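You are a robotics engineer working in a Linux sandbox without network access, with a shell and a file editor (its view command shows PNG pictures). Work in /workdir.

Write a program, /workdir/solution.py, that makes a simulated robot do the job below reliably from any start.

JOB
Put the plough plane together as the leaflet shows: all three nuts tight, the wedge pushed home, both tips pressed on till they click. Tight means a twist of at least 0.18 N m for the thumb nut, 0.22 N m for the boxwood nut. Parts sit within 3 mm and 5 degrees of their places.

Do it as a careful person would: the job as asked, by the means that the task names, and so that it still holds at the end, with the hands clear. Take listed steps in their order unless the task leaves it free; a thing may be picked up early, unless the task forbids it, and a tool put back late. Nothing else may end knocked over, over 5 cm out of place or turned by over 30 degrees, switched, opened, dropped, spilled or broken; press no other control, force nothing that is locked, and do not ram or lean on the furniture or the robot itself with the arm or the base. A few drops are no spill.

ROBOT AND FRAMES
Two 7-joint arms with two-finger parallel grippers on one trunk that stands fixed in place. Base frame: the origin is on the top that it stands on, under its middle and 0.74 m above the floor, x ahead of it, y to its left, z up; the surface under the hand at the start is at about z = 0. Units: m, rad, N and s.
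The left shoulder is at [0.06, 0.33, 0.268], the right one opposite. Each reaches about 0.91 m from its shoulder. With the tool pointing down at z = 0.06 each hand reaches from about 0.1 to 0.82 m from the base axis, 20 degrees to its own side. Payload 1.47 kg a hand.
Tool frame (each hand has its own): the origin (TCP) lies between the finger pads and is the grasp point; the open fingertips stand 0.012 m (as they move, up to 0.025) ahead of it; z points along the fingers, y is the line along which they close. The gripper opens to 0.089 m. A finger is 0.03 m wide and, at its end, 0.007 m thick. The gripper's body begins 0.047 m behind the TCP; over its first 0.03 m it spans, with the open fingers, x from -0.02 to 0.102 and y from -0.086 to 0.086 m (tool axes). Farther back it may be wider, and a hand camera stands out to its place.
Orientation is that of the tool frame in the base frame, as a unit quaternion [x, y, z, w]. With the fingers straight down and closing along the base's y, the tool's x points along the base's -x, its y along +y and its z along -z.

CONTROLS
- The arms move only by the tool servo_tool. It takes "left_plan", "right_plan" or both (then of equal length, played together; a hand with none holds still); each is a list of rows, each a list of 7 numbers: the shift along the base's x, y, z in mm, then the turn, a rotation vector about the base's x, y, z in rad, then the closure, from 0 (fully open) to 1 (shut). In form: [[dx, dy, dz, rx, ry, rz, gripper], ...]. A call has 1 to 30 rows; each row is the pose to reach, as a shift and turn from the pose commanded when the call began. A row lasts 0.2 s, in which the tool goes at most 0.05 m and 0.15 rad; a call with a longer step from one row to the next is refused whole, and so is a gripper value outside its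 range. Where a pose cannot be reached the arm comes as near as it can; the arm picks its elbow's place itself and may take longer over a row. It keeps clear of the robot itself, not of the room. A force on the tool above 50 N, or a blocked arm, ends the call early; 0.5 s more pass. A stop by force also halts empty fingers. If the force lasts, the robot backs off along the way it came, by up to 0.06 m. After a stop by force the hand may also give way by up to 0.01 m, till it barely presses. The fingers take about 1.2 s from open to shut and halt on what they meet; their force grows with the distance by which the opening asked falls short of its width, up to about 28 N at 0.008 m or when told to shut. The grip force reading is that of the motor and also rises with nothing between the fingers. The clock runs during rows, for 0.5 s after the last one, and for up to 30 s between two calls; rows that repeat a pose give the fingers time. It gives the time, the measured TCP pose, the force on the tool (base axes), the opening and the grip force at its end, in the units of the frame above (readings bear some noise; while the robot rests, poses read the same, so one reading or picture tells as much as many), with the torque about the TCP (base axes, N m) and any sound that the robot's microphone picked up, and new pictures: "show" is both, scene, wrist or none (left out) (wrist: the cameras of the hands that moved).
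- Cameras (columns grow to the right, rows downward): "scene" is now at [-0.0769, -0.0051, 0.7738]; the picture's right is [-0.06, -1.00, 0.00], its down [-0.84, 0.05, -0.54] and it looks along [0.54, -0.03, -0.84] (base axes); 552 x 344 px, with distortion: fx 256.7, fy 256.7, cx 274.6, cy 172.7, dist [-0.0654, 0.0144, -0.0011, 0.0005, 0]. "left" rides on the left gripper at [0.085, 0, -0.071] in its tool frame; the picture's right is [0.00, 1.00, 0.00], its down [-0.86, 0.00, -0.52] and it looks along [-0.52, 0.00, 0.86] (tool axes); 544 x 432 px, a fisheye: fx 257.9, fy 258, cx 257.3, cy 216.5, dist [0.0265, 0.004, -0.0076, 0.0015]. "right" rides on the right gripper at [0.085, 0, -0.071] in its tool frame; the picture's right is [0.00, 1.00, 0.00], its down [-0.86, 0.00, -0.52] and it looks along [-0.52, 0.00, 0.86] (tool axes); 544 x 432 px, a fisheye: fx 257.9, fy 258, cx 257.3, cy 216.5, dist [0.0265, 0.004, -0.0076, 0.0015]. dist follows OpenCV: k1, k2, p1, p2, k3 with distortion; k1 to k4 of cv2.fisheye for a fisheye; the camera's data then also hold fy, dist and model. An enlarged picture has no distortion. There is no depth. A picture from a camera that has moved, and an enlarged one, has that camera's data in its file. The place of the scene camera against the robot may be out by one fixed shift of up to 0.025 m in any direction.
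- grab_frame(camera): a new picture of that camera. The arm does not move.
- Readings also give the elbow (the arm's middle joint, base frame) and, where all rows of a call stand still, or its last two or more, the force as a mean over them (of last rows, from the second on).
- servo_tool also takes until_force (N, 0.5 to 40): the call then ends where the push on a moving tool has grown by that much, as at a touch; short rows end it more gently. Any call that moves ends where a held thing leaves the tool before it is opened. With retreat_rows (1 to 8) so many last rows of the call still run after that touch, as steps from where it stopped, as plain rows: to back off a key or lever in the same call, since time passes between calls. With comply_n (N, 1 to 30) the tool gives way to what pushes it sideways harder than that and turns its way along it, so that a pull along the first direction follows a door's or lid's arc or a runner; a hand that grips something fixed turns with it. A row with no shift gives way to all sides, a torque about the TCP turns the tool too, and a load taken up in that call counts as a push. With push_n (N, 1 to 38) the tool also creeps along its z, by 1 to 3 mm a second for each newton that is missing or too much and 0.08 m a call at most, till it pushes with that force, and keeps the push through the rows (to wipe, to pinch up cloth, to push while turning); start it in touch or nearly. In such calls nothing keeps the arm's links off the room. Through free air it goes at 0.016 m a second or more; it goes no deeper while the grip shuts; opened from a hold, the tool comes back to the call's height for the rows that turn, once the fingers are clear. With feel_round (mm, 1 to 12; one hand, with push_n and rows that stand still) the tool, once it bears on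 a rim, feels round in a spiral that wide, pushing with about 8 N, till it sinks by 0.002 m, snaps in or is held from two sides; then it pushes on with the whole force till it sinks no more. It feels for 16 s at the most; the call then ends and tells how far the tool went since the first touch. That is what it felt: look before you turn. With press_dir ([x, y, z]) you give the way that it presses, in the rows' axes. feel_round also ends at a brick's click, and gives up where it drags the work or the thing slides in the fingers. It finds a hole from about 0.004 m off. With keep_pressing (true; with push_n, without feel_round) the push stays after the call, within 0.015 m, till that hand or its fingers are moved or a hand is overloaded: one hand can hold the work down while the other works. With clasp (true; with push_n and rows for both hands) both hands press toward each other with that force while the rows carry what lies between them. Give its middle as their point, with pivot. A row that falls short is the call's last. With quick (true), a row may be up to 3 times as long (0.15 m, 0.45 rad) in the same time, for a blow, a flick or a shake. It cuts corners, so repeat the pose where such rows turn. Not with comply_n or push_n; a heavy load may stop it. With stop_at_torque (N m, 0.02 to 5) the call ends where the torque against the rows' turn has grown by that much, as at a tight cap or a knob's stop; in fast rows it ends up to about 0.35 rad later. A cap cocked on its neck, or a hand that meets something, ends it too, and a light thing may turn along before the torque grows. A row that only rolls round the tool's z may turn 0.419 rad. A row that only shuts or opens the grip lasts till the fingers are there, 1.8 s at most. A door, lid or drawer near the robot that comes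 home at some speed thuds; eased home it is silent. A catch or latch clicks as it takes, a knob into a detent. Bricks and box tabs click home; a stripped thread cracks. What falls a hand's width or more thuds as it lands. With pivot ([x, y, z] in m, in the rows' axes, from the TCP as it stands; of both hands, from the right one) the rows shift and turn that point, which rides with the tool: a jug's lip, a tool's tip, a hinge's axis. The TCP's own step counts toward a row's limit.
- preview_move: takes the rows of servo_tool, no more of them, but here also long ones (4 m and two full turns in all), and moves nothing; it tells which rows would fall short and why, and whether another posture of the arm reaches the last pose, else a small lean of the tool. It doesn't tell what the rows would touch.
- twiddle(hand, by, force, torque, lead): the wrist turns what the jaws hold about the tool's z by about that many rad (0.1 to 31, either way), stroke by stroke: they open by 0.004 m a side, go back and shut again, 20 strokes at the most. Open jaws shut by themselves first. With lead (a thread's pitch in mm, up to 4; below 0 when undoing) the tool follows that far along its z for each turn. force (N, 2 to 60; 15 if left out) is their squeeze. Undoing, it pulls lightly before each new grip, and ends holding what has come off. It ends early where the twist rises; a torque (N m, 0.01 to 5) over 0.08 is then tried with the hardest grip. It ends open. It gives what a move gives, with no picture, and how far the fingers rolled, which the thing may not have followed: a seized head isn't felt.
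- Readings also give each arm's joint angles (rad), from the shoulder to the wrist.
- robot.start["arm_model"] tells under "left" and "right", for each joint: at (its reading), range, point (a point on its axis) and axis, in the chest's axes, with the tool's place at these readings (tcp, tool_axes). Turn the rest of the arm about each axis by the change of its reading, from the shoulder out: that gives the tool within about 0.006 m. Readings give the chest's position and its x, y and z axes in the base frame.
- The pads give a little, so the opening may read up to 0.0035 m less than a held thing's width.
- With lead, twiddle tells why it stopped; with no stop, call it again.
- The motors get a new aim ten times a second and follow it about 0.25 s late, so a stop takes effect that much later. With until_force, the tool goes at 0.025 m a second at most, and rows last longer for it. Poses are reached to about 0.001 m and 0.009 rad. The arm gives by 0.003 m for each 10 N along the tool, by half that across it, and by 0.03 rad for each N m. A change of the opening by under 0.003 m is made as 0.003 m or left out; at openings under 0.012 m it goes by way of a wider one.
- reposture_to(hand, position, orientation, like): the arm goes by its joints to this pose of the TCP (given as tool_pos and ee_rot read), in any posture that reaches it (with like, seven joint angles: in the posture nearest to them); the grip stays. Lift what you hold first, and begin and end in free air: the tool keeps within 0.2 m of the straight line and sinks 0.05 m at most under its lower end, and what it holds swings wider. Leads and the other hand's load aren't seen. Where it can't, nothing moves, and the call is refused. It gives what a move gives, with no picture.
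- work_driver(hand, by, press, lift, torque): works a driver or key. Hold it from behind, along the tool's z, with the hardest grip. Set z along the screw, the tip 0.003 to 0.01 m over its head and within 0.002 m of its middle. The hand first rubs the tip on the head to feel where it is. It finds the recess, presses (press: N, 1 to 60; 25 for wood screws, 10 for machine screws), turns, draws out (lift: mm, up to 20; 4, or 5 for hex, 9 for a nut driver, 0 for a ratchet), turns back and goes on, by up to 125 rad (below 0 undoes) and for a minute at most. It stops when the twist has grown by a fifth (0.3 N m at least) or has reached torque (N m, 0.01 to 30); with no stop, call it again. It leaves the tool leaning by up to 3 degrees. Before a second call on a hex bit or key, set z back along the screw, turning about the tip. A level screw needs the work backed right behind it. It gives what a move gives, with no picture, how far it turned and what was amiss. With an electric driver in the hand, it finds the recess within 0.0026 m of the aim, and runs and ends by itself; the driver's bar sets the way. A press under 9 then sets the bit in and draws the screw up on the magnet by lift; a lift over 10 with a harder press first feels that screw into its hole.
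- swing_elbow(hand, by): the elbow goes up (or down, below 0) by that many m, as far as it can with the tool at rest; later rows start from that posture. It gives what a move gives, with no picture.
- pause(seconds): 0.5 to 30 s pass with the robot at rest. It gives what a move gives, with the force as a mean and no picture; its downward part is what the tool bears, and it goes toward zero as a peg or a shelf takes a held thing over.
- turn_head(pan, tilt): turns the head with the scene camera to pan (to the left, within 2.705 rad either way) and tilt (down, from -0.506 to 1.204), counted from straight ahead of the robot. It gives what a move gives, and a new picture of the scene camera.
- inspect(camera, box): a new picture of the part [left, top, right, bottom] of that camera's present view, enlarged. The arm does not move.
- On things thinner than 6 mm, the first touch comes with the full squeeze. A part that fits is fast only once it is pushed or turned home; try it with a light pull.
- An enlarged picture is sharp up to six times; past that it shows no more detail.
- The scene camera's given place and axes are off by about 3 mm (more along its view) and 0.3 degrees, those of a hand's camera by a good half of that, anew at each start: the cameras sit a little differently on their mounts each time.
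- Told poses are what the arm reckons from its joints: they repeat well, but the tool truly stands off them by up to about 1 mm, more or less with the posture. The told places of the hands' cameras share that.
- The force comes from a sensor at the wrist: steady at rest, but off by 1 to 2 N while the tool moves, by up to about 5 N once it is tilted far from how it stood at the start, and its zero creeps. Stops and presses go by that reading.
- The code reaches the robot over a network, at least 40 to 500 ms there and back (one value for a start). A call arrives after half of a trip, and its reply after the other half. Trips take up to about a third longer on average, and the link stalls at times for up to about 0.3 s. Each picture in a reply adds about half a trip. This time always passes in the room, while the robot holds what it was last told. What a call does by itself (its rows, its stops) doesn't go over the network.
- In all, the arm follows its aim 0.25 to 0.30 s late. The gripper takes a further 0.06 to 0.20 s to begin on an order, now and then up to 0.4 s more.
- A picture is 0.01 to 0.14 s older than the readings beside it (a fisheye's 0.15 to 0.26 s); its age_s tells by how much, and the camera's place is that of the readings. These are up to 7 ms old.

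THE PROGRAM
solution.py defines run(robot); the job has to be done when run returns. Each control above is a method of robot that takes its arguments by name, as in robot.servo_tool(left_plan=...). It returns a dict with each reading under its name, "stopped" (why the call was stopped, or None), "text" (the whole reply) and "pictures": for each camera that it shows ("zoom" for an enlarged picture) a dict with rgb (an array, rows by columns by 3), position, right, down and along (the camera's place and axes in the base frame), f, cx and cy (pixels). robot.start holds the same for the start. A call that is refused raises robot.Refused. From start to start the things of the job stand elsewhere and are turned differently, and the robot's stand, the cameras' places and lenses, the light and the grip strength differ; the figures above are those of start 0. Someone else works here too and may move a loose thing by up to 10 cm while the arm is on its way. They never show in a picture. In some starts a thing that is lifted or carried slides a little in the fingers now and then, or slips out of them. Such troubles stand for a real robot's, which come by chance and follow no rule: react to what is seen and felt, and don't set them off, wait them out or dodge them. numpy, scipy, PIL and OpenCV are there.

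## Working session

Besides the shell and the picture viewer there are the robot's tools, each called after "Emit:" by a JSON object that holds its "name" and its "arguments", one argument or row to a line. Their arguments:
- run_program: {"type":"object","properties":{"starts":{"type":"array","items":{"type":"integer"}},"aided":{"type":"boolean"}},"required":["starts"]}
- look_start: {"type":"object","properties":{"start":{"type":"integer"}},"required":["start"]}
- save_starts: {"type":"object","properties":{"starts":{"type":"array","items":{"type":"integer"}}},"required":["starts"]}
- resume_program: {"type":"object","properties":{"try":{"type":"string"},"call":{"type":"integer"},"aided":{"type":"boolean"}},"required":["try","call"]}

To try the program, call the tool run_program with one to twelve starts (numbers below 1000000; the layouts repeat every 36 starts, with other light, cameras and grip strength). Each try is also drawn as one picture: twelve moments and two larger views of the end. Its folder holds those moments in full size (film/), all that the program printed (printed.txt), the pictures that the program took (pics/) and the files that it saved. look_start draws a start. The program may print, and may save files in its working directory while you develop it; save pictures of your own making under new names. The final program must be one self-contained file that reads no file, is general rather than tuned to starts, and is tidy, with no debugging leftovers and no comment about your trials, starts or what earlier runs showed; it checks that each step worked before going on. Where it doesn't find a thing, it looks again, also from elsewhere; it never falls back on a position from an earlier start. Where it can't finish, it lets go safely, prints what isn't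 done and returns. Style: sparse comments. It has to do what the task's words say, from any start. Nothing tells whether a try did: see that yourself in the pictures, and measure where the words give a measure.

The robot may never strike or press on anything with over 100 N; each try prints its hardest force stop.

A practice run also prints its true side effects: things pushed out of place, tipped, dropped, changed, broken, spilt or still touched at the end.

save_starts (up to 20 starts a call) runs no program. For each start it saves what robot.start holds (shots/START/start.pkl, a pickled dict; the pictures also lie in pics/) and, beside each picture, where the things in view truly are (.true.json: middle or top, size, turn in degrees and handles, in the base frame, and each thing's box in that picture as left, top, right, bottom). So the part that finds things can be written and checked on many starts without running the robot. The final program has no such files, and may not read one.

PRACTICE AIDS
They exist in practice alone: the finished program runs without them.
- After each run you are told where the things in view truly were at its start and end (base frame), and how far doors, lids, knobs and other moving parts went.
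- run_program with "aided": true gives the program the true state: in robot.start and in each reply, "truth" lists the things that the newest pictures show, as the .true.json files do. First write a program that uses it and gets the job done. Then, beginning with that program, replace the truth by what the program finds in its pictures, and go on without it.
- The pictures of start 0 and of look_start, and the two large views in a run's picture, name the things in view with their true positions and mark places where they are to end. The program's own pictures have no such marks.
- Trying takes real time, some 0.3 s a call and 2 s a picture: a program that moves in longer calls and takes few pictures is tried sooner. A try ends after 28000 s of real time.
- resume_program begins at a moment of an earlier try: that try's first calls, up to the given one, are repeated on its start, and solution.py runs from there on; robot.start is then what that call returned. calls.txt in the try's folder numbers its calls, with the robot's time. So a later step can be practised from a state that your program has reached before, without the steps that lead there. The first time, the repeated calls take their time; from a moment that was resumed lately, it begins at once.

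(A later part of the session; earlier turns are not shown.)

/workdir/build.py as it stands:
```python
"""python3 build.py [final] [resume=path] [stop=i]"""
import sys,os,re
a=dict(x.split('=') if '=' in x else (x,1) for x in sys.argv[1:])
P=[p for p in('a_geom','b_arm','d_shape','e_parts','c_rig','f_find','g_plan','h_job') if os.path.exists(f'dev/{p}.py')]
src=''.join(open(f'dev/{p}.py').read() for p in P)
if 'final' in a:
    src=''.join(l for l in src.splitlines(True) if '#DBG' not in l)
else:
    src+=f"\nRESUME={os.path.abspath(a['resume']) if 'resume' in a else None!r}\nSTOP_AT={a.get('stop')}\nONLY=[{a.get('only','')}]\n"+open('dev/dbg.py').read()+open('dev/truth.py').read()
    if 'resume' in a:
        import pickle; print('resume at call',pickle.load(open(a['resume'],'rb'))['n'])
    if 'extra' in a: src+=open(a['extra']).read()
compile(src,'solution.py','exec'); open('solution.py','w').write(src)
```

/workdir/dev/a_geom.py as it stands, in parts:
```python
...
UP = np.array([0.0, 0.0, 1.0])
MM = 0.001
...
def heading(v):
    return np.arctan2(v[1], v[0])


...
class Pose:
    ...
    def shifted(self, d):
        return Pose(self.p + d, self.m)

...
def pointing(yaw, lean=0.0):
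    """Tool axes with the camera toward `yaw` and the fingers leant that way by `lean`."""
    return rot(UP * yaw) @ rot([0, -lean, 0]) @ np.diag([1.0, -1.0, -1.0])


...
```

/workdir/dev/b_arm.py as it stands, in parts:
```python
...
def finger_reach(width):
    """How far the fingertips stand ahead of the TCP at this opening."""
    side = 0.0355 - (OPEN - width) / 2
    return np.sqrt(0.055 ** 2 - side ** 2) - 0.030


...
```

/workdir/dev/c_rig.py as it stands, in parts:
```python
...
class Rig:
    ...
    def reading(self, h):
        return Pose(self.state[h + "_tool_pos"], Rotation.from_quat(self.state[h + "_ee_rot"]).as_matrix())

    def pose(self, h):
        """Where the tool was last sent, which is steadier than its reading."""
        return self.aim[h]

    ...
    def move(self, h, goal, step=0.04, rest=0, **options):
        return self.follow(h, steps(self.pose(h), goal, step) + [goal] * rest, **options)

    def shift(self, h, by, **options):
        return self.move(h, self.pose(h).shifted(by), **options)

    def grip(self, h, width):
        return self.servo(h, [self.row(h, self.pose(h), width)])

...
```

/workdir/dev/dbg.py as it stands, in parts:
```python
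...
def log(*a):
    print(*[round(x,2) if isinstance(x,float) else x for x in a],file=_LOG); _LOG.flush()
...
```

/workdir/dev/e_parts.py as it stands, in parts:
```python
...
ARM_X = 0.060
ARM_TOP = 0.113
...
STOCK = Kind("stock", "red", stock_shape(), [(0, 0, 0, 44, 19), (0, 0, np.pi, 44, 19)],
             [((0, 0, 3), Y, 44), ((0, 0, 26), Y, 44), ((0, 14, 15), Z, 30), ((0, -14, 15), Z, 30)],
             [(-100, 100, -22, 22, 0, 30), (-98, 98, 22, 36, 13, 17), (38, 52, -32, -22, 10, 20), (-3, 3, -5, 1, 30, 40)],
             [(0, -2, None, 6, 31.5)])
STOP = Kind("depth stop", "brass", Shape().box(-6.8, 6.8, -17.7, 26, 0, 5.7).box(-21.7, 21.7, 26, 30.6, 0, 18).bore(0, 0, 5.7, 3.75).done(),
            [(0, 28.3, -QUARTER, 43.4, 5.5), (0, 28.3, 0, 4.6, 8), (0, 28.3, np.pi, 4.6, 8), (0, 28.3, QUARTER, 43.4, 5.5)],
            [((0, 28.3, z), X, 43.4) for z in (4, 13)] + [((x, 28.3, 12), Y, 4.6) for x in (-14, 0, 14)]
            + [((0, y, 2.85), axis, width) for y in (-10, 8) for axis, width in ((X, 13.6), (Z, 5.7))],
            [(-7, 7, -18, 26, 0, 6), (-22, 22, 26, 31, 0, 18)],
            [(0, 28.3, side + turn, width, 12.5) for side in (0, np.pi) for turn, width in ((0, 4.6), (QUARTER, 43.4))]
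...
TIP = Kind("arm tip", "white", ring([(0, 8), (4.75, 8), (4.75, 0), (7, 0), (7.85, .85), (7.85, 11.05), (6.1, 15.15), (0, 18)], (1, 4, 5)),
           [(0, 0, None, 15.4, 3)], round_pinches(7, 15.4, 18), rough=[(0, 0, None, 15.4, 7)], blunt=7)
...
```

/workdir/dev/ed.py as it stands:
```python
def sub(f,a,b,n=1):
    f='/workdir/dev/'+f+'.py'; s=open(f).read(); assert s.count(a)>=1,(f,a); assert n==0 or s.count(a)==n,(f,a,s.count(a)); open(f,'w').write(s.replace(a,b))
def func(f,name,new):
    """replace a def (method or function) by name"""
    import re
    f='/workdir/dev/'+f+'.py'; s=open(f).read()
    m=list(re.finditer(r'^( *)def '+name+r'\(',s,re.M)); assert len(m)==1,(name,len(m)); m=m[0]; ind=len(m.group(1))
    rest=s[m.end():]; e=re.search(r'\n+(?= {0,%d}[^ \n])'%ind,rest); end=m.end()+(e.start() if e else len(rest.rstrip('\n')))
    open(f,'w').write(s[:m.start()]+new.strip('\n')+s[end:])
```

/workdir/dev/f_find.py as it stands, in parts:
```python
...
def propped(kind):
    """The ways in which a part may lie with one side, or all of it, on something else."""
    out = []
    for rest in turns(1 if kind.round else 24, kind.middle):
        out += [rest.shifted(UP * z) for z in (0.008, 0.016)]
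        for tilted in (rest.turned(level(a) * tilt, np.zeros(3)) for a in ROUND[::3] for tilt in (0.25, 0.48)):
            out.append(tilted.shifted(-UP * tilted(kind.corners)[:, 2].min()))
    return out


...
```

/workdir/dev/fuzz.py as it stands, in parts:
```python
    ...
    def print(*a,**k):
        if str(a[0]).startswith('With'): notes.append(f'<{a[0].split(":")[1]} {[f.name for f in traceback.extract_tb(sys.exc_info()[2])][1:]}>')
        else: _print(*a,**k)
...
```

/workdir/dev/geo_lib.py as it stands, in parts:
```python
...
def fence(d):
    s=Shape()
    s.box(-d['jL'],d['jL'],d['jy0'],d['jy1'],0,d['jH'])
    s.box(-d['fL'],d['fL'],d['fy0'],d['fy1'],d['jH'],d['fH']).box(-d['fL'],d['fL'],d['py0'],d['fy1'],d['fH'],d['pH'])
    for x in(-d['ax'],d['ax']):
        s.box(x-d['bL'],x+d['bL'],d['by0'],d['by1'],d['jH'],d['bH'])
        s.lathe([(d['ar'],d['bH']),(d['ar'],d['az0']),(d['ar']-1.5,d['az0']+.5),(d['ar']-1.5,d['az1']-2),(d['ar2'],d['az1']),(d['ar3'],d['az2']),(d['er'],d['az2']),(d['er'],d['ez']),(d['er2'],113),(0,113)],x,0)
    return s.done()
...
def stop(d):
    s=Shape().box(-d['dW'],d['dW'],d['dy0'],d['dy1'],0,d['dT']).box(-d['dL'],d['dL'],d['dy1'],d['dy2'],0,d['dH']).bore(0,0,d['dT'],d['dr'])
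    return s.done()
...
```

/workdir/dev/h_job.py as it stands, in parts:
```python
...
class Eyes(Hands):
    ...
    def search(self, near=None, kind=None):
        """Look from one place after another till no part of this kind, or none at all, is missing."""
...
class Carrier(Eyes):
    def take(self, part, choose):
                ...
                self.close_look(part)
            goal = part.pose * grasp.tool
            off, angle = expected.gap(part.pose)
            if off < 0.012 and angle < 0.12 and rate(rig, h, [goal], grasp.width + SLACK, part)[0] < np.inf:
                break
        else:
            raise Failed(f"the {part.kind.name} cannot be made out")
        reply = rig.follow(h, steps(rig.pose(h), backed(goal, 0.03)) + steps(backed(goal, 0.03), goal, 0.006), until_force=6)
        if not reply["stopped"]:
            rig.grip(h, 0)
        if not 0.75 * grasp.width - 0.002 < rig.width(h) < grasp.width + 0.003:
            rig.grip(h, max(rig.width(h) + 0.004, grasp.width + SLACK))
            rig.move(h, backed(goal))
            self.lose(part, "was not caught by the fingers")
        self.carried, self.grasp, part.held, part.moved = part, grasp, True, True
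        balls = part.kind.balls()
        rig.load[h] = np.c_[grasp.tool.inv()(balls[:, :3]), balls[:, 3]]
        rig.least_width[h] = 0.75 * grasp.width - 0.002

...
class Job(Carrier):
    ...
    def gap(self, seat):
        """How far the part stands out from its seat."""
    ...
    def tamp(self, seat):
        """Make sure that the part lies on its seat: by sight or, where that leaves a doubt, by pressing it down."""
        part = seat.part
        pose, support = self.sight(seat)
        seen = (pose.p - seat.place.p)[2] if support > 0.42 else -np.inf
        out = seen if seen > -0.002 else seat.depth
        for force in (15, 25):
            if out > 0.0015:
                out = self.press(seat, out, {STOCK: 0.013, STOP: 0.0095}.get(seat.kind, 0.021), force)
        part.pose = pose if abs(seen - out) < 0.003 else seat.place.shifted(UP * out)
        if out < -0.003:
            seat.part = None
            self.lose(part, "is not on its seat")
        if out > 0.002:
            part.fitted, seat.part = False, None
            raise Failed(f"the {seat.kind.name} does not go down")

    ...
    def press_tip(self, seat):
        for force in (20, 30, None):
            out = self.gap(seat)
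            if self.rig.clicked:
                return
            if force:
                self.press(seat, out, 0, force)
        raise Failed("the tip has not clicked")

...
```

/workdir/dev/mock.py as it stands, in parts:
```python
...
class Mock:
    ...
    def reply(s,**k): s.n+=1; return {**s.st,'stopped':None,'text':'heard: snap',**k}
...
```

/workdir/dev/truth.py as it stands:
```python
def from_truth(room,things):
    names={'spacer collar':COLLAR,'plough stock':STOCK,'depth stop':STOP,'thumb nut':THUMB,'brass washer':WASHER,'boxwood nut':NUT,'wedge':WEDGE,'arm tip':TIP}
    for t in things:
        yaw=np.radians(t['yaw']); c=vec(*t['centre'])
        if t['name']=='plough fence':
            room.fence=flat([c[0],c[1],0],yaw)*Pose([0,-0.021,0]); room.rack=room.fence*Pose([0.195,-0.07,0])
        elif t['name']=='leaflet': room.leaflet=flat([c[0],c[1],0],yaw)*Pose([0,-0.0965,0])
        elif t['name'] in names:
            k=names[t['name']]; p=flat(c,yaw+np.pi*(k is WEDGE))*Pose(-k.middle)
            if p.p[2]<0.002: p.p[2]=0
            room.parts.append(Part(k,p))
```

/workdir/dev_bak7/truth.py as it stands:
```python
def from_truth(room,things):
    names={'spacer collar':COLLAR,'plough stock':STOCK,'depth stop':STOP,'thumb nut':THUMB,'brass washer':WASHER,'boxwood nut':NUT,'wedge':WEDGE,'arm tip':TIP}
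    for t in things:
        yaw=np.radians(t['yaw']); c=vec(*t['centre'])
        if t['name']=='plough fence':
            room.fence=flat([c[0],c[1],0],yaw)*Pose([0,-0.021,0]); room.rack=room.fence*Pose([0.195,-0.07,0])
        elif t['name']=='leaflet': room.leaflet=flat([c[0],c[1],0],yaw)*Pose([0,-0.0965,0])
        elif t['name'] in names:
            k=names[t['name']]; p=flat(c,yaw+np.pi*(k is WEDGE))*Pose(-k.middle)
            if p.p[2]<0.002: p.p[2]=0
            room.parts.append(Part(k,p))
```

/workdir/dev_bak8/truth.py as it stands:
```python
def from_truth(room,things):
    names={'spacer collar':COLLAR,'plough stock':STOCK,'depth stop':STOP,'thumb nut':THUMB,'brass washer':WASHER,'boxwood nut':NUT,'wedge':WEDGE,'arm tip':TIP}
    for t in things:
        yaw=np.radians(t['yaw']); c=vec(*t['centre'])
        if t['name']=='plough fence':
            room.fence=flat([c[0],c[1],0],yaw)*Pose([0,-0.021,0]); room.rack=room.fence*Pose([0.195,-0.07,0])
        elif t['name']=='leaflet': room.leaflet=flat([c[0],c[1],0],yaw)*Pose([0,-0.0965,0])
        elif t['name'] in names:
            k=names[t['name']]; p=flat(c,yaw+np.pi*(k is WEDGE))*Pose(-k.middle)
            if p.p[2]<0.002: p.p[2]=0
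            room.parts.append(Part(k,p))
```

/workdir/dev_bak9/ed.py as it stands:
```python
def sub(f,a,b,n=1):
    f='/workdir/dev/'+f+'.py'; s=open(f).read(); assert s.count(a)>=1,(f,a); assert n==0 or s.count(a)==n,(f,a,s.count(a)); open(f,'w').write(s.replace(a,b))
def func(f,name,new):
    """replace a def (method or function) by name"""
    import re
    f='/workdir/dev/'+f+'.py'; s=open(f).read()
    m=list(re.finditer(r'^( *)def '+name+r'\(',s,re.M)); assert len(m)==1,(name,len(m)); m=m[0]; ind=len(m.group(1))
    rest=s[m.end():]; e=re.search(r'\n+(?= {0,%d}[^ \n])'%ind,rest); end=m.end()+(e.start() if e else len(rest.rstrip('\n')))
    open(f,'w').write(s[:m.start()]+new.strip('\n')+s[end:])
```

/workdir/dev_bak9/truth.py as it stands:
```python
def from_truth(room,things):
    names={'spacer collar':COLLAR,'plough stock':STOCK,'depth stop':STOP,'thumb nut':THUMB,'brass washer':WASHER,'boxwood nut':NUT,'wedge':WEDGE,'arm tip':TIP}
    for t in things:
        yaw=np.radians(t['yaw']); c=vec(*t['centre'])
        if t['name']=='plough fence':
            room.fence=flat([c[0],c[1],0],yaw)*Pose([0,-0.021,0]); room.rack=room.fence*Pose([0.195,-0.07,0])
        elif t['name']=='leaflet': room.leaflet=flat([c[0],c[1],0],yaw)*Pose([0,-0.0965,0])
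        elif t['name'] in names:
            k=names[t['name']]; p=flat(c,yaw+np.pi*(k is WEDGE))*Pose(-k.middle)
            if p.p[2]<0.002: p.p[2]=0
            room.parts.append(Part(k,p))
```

```bash
cd /workdir && cat > /tmp/zs.py <<'E'
import glob,re,numpy as np
np.set_printoptions(precision=1,suppress=True,linewidth=200)
def nums(s): return [float(x) for x in re.findall(r'-?\d+\.\d+',s)]
for r in sorted(glob.glob('runs/04[89]_*')+glob.glob('runs/05[12]_*')):
    h=None; D={'left':{},'right':{}}; kind=None
    for l in open(r+'/log.txt'):
        m=re.search(r'(left|right)_plan',l)
        if m: h=m.group(1)
        if l.startswith('calib'): D[l.split()[1]].setdefault('cal',[]).extend(nums(l)[:3])
        if l.startswith('== pick'): kind=l[8:].split('[')[0].strip()
        if l.startswith('held') : D[h].setdefault('held',[]).append(nums(l)[2])
        if l.startswith('pressed to'): D[h].setdefault('pr',[]).append(nums(l)[2])
        if l.startswith('tip at'): D[h].setdefault('tip',[]).append(nums(l)[2])
        if l.startswith('touch at') and kind=='boxwood nut': D[h].setdefault('touch',[]).append(nums(l)[2])
    for h,d in D.items():
        if 'held' in d: print(r[5:],h[0],'cal',np.array(d.get('cal',[])),'held med %.1f n %d'%(np.median(d['held']),len(d['held'])),*[f'{k} {np.array(d[k])}' for k in('pr','tip','touch') if k in d])
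E
python3 /tmp/zs.py; grep -c "row 6.*force on the tool changed" runs/04[89]*/log.txt runs/05[12]*/log.txt | grep -v ":0" | head -0; grep -h -A1 "until_force=6 .*stopped" runs/04[89]*/log.txt runs/05[12]*/log.txt | cut -c1-150 | head -20
```

```text
048_start208 l cal [-2.1 -1.7 -0.9] held med -0.2 n 10 tip [-2.7 -1.6] touch [11.1 11.1]
048_start208 r cal [-0.9  1.2  0.1] held med 0.6 n 2
048_start209 l cal [ 0.5 -2.  -0.7] held med 0.3 n 11 tip [-0.6 -0.5] touch [11.7 11.5]
048_start209 r cal [ 1.1 -0.4 -1.1] held med -6.6 n 1 pr [54.6  0.3]
048_start210 l cal [-2.5  0.4  1.2] held med 0.1 n 1
048_start210 r cal [-0.1  0.6 -4.7] held med 0.0 n 11 tip [-0.5 -0.8] touch [11.5 11.5]
048_start211 l cal [-0.1  0.3 -2. ] held med 1.0 n 12 pr [0.8] tip [-5. -5.] touch [11.1 11.9]
048_start212 l cal [-0.3  0.1 -3. ] held med 1.2 n 12 tip [-1.2 -1.1] touch [11.8 12.3]
048_start213 l cal [-0.3 -0.7 -2.1] held med -0.1 n 2
048_start213 r cal [ 0.3 -0.2 -1.6] held med -0.8 n 10 pr [-0.7 23.  -0.6] tip [-3.4 -1.3] touch [11.1 10.9]
048_start214 l cal [-0.2 -0.6 -1.3] held med 0.2 n 10 pr [ 0.1 -3.9] tip [-0.8] touch [11. 10.]
048_start214 r cal [ 1.3 -0.1  1.2] held med 0.2 n 2 tip [-0.6]
048_start215 l cal [-2.5  0.8  0.6] held med -0.0 n 3 touch [11.9 11.7]
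048_start215 r cal [ 0.5 -0.7 -1.7] held med 0.3 n 9 pr [1.5] tip [-1.6 -0.5]
048_start216 l cal [ 0.8  0.1 -1.6] held med -0.2 n 4 tip [-2.2 -2.1] touch [11.2]
048_start216 r cal [ 1.5 -1.6 -2.9] held med 1.5 n 8 pr [ 1.  25.1  1.3] touch [12.3]
048_start217 r cal [-2.1 -0.4  1.6] held med -0.7 n 13 pr [23.9 -0.6] tip [-2.8 -0.3] touch [11.5 10.7]
049_start219 l cal [ 3.5  0.  -1.7] held med 0.3 n 10 pr [0.8] tip [-0.9  0. ] touch [10.2]
049_start219 r cal [-0.4  1.4 -1.6] held med 0.9 n 2 touch [10.2]
049_start220 l cal [ 3.6 -0.6 -1. ] held med 0.9 n 2 touch [10.3]
049_start220 r cal [ 2.1  1.2 -4.8] held med -0.2 n 10 pr [-0.7] tip [ 0.  -0.5] touch [10.]
049_start221 l cal [ 3.  -1.8 -2.6] held med 0.1 n 11 pr [0.3] tip [-5.9 -5.5] touch [10.7 10.7]
049_start221 r cal [ 0.4  1.4 -1.9] held med -0.1 n 1
049_start222 l cal [ 1.   0.1 -1.5] held med 0.4 n 11 tip [-1.3 -1.2] touch [10.3 10.9]
049_start222 r cal [ 1.9  1.5 -2. ] held med 1.1 n 1
049_start223 l cal [-0.9 -0.2 -0.4] held med 0.1 n 12 tip [-0.8 -1.7] touch [10.5 10.7]
049_start224 l cal [ 1.3 -1.1  1.1] held med 0.7 n 2 touch [11.1]
049_start224 r cal [-0.8 -0.7 -0.1] held med 0.0 n 13 pr [ 0.7  0.6 25.   0.2] tip [-0.4 -0.5] touch [10.5]
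049_start225 l cal [-0.1  0.5  2.5] held med 0.1 n 12 pr [-0.2] tip [ 0.1 -1. ] touch [10.3 10.5]
049_start226 l cal [-2.7  0.2 -0.7] held med 0.1 n 12 pr [-0.5] tip [-0.2 -0.4] touch [10.7 10.5]
049_start227 l cal [-0.4 -0.3  0.3] held med 0.0 n 12 pr [-0.3 -0.3] tip [-0.9 -0.1] touch [10.2 10. ]
049_start228 l cal [ 1.2  0.6 -2.8] held med 0.0 n 10 pr [-0.2] tip [-0.1 -0.8] touch [10.5 10.7]
049_start228 r cal [ 0.   1.1 -1.1] held med -0.2 n 2
049_start229 l cal [-1.4  0.3 -0.2] held med 0.0 n 11 tip [-0.4 -0.4] touch [10.  10.7]
049_start229 r cal [-0.2 -1.   0.2] held med 0.4 n 1
049_start230 l cal [-2.   0.1  1.4] held med 0.3 n 12 tip [-1.1  0.4] touch [10.5 11.3]
051_start238 l cal [ 1.1  1.5 -4.3] held med 0.1 n 12 tip [-1.2 -1. ] touch [10.3 10.2]
051_start244 l cal [ 1.1 -0.3 -2.9] held med 0.4 n 10 pr [0.8] tip [-1.   0.2] touch [10.2 11.3]
051_start244 r cal [-1.7 -0.5  1.2] held med -1.4 n 2 pr [0.3]
051_start245 l cal [ 0.2 -1.3 -2.6] held med 1.0 n 1
051_start246 l cal [ 0.3  1.1 -1.2] held med 0.5 n 1
051_start246 r cal [ 0.1  1.3 -3.5] held med 0.8 n 11 pr [24.3  0.2] tip [-0.7 -0.2] touch [10.3 10.2]
051_start247 l cal [1.  1.4 0.4] held med 0.1 n 11 pr [-0.1] tip [-0.2 -1. ] touch [10.7 10.5]
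051_start247 r cal [-2.3  1.  -0.1] held med 0.7 n 1
051_start248 l cal [ 0.6  1.8 -4.2] held med -0.1 n 12 pr [0.2] tip [ 0.  -0.5] touch [10.7 10.3]
051_start249 l cal [-2.2  3.3 -1. ] held med 0.4 n 2
051_start249 r cal [ 1.2 -0.3 -2.5] held med 0.2 n 10 pr [0.4 0.4] tip [-0.2 -0.4] touch [10.7 11.1]
051_start250 l cal [ 2.2 -0.2 -3.5] held med 0.7 n 10 tip [-0.6] touch [10.3 10.9]
051_start250 r cal [ 0.9 -2.6 -1.1] held med 0.4 n 2 tip [-0.5]
051_start251 l cal [-1.  -0.1  0.9] held med 1.1 n 3 touch [10.9  8.8]
051_start251 r cal [-1.9 -0.7 -0.3] held med 0.0 n 9 tip [-0.3 -0.1]
051_start252 l cal [-1.   1.4  2.6] held med 0.4 n 4 tip [-0.9 -0.9] touch [10.5]
051_start252 r cal [0.2 1.2 1.1] held med 1.6 n 9 pr [ 1.3  1.8  1.9  1.7  2.  24.9  1.6] touch [13.4]
051_start253 r cal [ 0.7 -0.3 -2.6] held med 0.4 n 12 pr [ 0.4 24.6  0.4 24.9  0.3] tip [-0.6 -0.1] touch [ 9.8 10.7]
051_start254 l cal [ 0.8 -0.3 -1.5] held med 0.2 n 10 pr [0.2] tip [-0.4] touch [10.2  9.8]
051_start254 r cal [ 1.2  1.9 -1.9] held med -0.2 n 2 tip [-0.8]
052_start245 l cal [ 0.3 -1.3 -2.5] held med 0.3 n 11 pr [0.5 0.4] tip [-0.7 -0.3] touch [10.9  9.8]
052_start245 r cal [ 0.6  0.1 -1.8] held med -0.8 n 1
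052_start252 l cal [-1.   1.5  2.5] held med 0.5 n 4 tip [-0.9 -0.8] touch [9.8]
052_start252 r cal [0.2 1.3 1.1] held med 1.6 n 8 pr [1.6 1.5 1.8 1.9] touch [10.9]
052_start260 l cal [ 1.1  1.7 -2.6] held med -0.2 n 2 touch [10.6]
052_start260 r cal [-1.   1.1  1.1] held med 0.3 n 10 pr [-0.6 23.6 -0.6] tip [-0.1 -0.1] touch [10.9]
052_start261 l cal [-1.   1.9 -2. ] held med 0.2 n 12 pr [0.3 0.2] tip [ 0.1 -0.5] touch [11.1 10.3]
052_start262 l cal [1.  0.3 0.2] held med 1.8 n 13 pr [2.3 2.2] tip [-0.3  0.2] touch [11.9 10.7]
052_start269 l cal [-0.1  0.5 -0.4] held med -0.4 n 1
052_start269 r cal [-1.4  0.5 -0.1] held med 0.0 n 11 pr [-1.  -1.5] tip [-0.9 -3.1] touch [10.3  9.8]
052_start281 l cal [ 0.5 -0.1 -1.9] held med 0.3 n 11 tip [-0.3 -0.7] touch [10.5 10.3]
052_start281 r cal [ 1.2  0.1 -3.3] held med 0.9 n 1
052_start287 l cal [-0.3 -0.1 -4.3] held med 1.0 n 2 touch [10.9]
052_start287 r cal [ 1.4  1.4 -2.6] held med 0.8 n 10 pr [0.2 0.6] tip [-0.8 -1. ] touch [10.6]
052_start289 r cal [ 1.4 -1.5 -2.2] held med 0.0 n 12 tip [-0.7 -0.5] touch [10.2 10.5]
052_start290 l cal [-2.2  1.9  1.1] held med 0.9 n 10 pr [0.1] tip [-0.5] touch [10.2 10.5]
052_start290 r cal [-1.8 -1.4 -0. ] held med 0.1 n 2 tip [-1.3]
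052_start317 l cal [ 0.9  0.8 -0.4] held med 0.4 n 11 pr [0.1] tip [-0.6 -0.8] touch [10.5  9.6]
052_start317 r cal [-0.8  0.2  0.1] held med 0.9 n 1
052_start353 l cal [ 1.6  0.1 -2.2] held med 0.0 n 11 pr [-0.4] tip [-0.6 -0.7] touch [10.3 10. ]
052_start353 r cal [-1.9  0.5  0.5] held med 0.5 n 1
  #246 t579.3 r1297 servo left_plan=6 until_force=6 p[0.4313,0.0484,0.064] F[-2.3,2.3,-3.1] T[-0.16,-0.04,0.08] w0.0229 g0.1 stopped in row 2 (left ha
  #247 t580.4 r1300 servo left_plan=1 p[0.4314,0.0479,0.0643] F[-2.5,3.4,-3.0] T[-0.12,-0.02,0.08] w0.0264 g0.1
--
  #266 t612.3 r1370 servo left_plan=6 until_force=6 p[0.4317,0.0494,0.0645] F[0.0,1.0,-3.3] T[-0.09,0.0,0.06] w0.0235 g0.1 stopped in row 1 (left hand
  #267 t613.8 r1373 servo left_plan=1 p[0.4307,0.0489,0.0647] F[-1.6,2.4,-2.8] T[-0.07,0.01,0.03] w0.0273 g0.0
--
  #240 t488.2 r958 servo right_plan=6 until_force=6 p[0.4809,-0.0658,0.025] F[-0.2,0.3,0.2] T[-0.06,-0.05,0.0] w0.044 g0.1 stopped in row 6 (right han
  #241 t489.8 r960 servo right_plan=1 p[0.4809,-0.0658,0.025] F[-0.3,0.3,-0.1] T[-0.05,-0.05,-0.01] w0.048 g0.1
--
  #302 t766.5 r1645 servo left_plan=6 until_force=6 p[0.4774,0.1286,0.0269] F[0.0,0.2,0.6] T[-0.04,-0.03,-0.01] w0.0284 g0.1 stopped in row 6 (left ha
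  #303 t767.8 r1646 servo left_plan=1 p[0.4773,0.1287,0.0268] F[-0.2,0.3,0.4] T[-0.04,-0.04,0.0] w0.0324 g0.0
--
  #345 t849.5 r1802 servo left_plan=6 until_force=6 p[0.0826,-0.1485,0.0303] F[-0.2,0.1,0.8] T[0.03,-0.01,-0.01] w0.0236 g0.0 stopped in row 6 (left h
  #346 t850.5 r1804 servo left_plan=1 p[0.0827,-0.1484,0.0303] F[-0.1,0.1,0.7] T[0.02,-0.01,-0.02] w0.0276 g0.0
```

```bash
cd /workdir && cat dev/b_arm.py | sed -n 1,140p
```

```text
# ---------------------------------------------------------------- the robot's body and the room

OPEN = 0.089
CAMERA = Pose([0.08504, 0, -0.07027], [[0, -0.8559, -0.5172], [1, 0, 0], [0, -0.5172, 0.8559]])


def finger_reach(width):
    """How far the fingertips stand ahead of the TCP at this opening."""
    side = 0.0355 - (OPEN - width) / 2
    return np.sqrt(0.055 ** 2 - side ** 2) - 0.030


@lru_cache
def hand_balls(width):
    """The gripper as rows of x, y, z, radius in the tool frame."""
    tip, half = finger_reach(width), width / 2
    groups = [(grid([-.012, -.004, .004, .012], [-half - .0035, half + .0035], tip - vec(.003, .010, .019, .03)), .0038),
              (grid([-.0045, .0045], [-half - .009, half + .009], tip - vec(.017, .027)), .0052),
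              (grid([-.008, .008], [-half - .011, half + .011], tip - vec(.042, .052)), .0095),
              (grid([0], [-half - .022, half + .022], [tip - .062]), .020),
              (grid([-.009, .009], [-half - .031, half + .031], [tip - .066]), .012),
              (grid([-.012, .012], [-.024, 0, .024], [-.061]), .014),
              (grid([0], [-.04, .04], [-.08]), .026),
              (grid([0], [-.02, .02], [-.085, -.12]), .038),
              (grid([-.045, .05], [0], [-.095]), .022),
              (grid([.087], [0], [-.082]), .024)]
    return np.vstack([np.c_[p, np.full(len(p), r)] for p, r in groups])


class Arm:
    """Kinematics of one arm, for many postures at once."""

    def __init__(self, model, chest, side):
        self.at = np.array(model["at"])
        self.low, self.high = np.array(model["range"]).T
        self.points = np.array(model["point"]) + chest
        self.axes = unit(model["axis"])
        self.cross = np.array([np.cross(a, np.eye(3)).T for a in self.axes])
        self.tool = Pose(np.array(model["tcp"]) + chest, Rotation.from_matrix(np.array(model["tool_axes"]).T).as_matrix())
        self.side = side
        self.shoulder, top, elbow, wrist, flange = self.points[[1, 2, 3, 4, 6]]
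        out = self.axes * side
        upper = unit(top - self.shoulder)
        fore = self.axes[4] * np.sign(self.axes[4] @ (wrist - elbow))
        knee = wrist - fore * (fore @ (wrist - elbow))
        z = self.tool.m[:, 2]
        s = self.shoulder
        balls = [(0, s - .22 * UP, .07), (0, s - .14 * UP, .055), (0, s - .07 * UP, .06), (1, s, .062),
                 (2, s - .08 * out[1], .06), (2, s - .05 * out[1] + .09 * upper, .06), (2, s + .17 * upper, .052),
                 (3, s + .22 * upper + .03 * out[3], .052), (3, elbow + .075 * out[3], .055), (4, elbow, .055),
                 (4, knee, .055), (4, knee + .07 * fore, .05), (4, knee + .14 * fore, .048),
                 (5, knee + .2 * fore + .015 * out[5], .046), (5, knee + .27 * fore + .045 * out[5], .04),
                 (5, wrist + .04 * out[5], .048), (6, wrist, .048), (6, flange - .10 * z, .052),
                 (6, flange - .05 * z, .045), (6, flange, .043)]
        self.links = [b[0] for b in balls]
        self.centres = np.array([b[1] for b in balls])
        self.radii = np.array([b[2] for b in balls])

    def frames(self, q):
        a = np.atleast_2d(q) - self.at
        k = self.cross
        turns = np.eye(3) + np.sin(a)[..., None, None] * k + (1 - np.cos(a))[..., None, None] * (k @ k)
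        shifts = self.points - np.einsum("njab,jb->nja", turns, self.points)
        m, t = [np.tile(np.eye(3), (len(a), 1, 1))], [np.zeros((len(a), 3))]
        for j in range(7):
            t.append(t[-1] + np.einsum("nab,nb->na", m[-1], shifts[:, j]))
            m.append(m[-1] @ turns[:, j])
        return np.stack(m, 1), np.stack(t, 1)

    def forward(self, q):
        m, t = self.frames(q)
        return m[:, 7] @ self.tool.p + t[:, 7], m[:, 7] @ self.tool.m

    def solve(self, q, p, m, steps=25, hold=()):
        """Least-change inverse kinematics, as the servo does it; the joints in `hold` stay."""
        q = np.array(np.atleast_2d(q), float)
        for step in range(steps + 1):
            fm, ft = self.frames(q)
            here = fm[:, 7] @ self.tool.p + ft[:, 7]
            turn = Rotation.from_matrix(m @ (fm[:, 7] @ self.tool.m).transpose(0, 2, 1)).as_rotvec()
            miss = np.c_[p - here, 0.3 * turn]
            if step == steps or norm(miss).max() < 2e-4:
                return q, norm(miss)
            axes = np.einsum("njab,jb->nja", fm[:, :7], self.axes)
            origins = np.einsum("njab,jb->nja", fm[:, :7], self.points) + ft[:, :7]
            jac = np.concatenate([np.cross(axes, here[:, None] - origins), 0.3 * axes], 2)
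            jac[:, list(hold)] = 0
            dq = (jac @ np.linalg.solve(jac.transpose(0, 2, 1) @ jac + 1e-4 * np.eye(6), miss[..., None]))[..., 0]
            q += dq / np.maximum(1, np.abs(dq).max(1, keepdims=True) / 0.4)

    def postures(self, poses, swivel=0.0):
        """Elbow-up postures for these poses, and which of them are sound."""
        p, m = stacked(poses)
        d = p - 0.2 * m[:, :, 2] - self.shoulder
        bearing = np.arctan2(d[:, 1], d[:, 0])
        q = np.tile(vec(0, 0.2, 0, 2.0, 0, 1.0, 0), (len(p), 1))
        q[:, 0] = -self.side * bearing - 0.8 * swivel
        q[:, 2] = swivel
        q[:, 6] = -self.side * wrap(bearing - np.arctan2(m[:, 1, 0] + m[:, 0, 1], m[:, 0, 0] - m[:, 1, 1]))
        q, miss = self.solve(q, p, m, hold=[2])
        q[:, 6] = wrap(q[:, 6])
        return q, (miss < 1e-3) & (self.leeway(q) > 0)

    def leeway(self, q):
        """How far the joints are from their limits, and the elbow from being too straight."""
        return np.minimum(np.minimum(q - self.low, self.high - q).min(-1) - 0.06, q[..., 3] - 0.62)

    def balls(self, q):
        m, t = self.frames(q)
        return np.einsum("nkab,kb->nka", m[:, self.links], self.centres) + t[:, self.links]


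def box_distance(points, pose, low, high):
    d = pose.inv()(points)
    d = np.maximum(np.array(low) - d, d - np.array(high))
    return norm(np.maximum(d, 0)) + np.minimum(d.max(-1), 0)


def rod_distance(points, a, b, radius):
    a, b = np.array(a, float), np.array(b, float)
    t = np.clip((points - a) @ (b - a) / ((b - a) @ (b - a)), 0, 1)
    return norm(points - a - t[..., None] * (b - a)) - radius


def drum_distance(points, centre, radius, height):
    d = points - centre
    d = np.stack([norm(d[..., :2]) - radius, d[..., 2] - height], -1)
    return norm(np.maximum(d, 0)) + np.minimum(d.max(-1), 0)
```

```bash
cd /workdir && export OMP_NUM_THREADS=1 && cat > /tmp/e3.py <<'E'
exec(open('/workdir/dev/ed.py').read())
func('h_job','press','''
    def touch(self, top, clear, opening, force):
        """Come down on a point from `clear` above it with the fingertips this far apart, and tell how far above it they stop."""
        rig, h = self.rig, self.hand
        goal = Pose(top + UP * finger_reach(opening), pointing(heading(rig.pose(h).m[:, 0])))
        above = goal.shifted(UP * (clear + 0.014))
        rig.move(h, Pose(rig.pose(h).p + UP * max(0, above.p[2] - rig.pose(h).p[2]), rig.pose(h).m))
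        rig.grip(h, opening)
        rig.move(h, above, 0.01)
        rig.move(h, goal.shifted(-UP * 0.001 * force), 0.004, until_force=force)
        out = (rig.reading(h).p - goal.p)[2]
        log('pressed to', (rig.reading(h).p - goal.p) / MM)  #DBG
        rig.move(h, above.shifted(UP * 0.01))
        return out

    def press(self, seat, out, force):
        """Press the part down and tell how far it then stands out; a near thing is checked against the end of an arm."""
        kind = seat.kind
        top, opening = {STOCK: ([0, -0.002, 0.030], 0.013), STOP: ([0, 0, 0.0057], 0.0095)}.get(kind, (UP * kind.height, 0.021))
        out = self.touch(seat.place(top), max(out, seat.depth - kind.height), opening, force)
        if 0.0015 < abs(out) < 0.007:
            out -= self.touch(self.room.fence([np.copysign(ARM_X, seat.pose.p[0]), 0, ARM_TOP]), 0, 0, 15)
        return out
''')
sub('h_job','out = self.press(seat, out, {STOCK: 0.013, STOP: 0.0095}.get(seat.kind, 0.021), force)','out = self.press(seat, out, force)')
sub('h_job','        if out < -0.003:\n            seat.part = None','        if out < -0.0025:\n            seat.part = None')
sub('h_job','self.press(seat, out, 0, force)','self.touch(seat.place.p + UP * TIP.height, max(out, 0), 0, force)')
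sub('h_job','''        if not reply["stopped"]:
            rig.grip(h, 0)
''','''        grounded = reply["stopped"] and rig.pose(h).gap(goal)[0] < 0.0025
        if grounded:
            rig.shift(h, UP * 0.001)
        if grounded or not reply["stopped"]:
            rig.grip(h, 0)
''')
sub('f_find','for z in (0.008, 0.016)]','for z in (0.008, 0.012, 0.016)]')
E
python3 /tmp/e3.py; grep -n "def tamp" -A22 dev/h_job.py; grep -n "def press_tip" -A10 dev/h_job.py; grep -n "def __call__" -B2 -A4 dev/a_geom.py
```

```text
622:    def tamp(self, seat):
623-        """Make sure that the part lies on its seat: by sight or, where that leaves a doubt, by pressing it down."""
624-        part = seat.part
625-        pose, support = self.sight(seat)
626-        seen = (pose.p - seat.place.p)[2] if support > 0.42 else -np.inf
627-        out = seen if seen > -0.002 else seat.depth
628-        for force in (15, 25):
629-            if out > 0.0015:
630-                out = self.press(seat, out, force)
631-        part.pose = pose if abs(seen - out) < 0.003 else seat.place.shifted(UP * out)
632-        if out < -0.0025:
633-            seat.part = None
634-            self.lose(part, "is not on its seat")
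635-        if out > 0.002:
636-            part.fitted, seat.part = False, None
637-            raise Failed(f"the {seat.kind.name} does not go down")
638-
639-    def start_nut(self, seat):
640-        rig, h, thread = self.rig, self.hand, THREADS[seat.kind]
641-        goal = self.bring(seat)
642-        if seat.kind is NUT:
643-            goal = self.feel_in(seat, goal, 0.006, 4, 0.0012)
644-        else:
776:    def press_tip(self, seat):
777-        for force in (20, 30, None):
778-            out = self.gap(seat)
779-            if self.rig.clicked:
780-                return
781-            if force:
782-                self.touch(seat.place.p + UP * TIP.height, max(out, 0), 0, force)
783-        raise Failed("the tip has not clicked")
784-
785-    # ------------------------------------------------------------ the whole
786-
74-        self.m = np.eye(3) if m is None else np.array(m, float)
75-
76:    def __call__(self, points):
77-        return np.asarray(points, float) @ self.m.T + self.p
78-
79-    def __mul__(self, other):
80-        return Pose(self(other.p), self.m @ other.m)
```

```bash
cd /workdir && python3 build.py stop=7 && sed -i 's/if 0.0015 < abs(out) < 0.007:/if abs(out) < 0.007:/; s/out = seen if seen > -0.002 else seat.depth/out = max(seen, 0.0016) if seen > -0.002 else seat.depth/' solution.py && grep -c "max(seen, 0.0016)" solution.py
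```

```text
1
```

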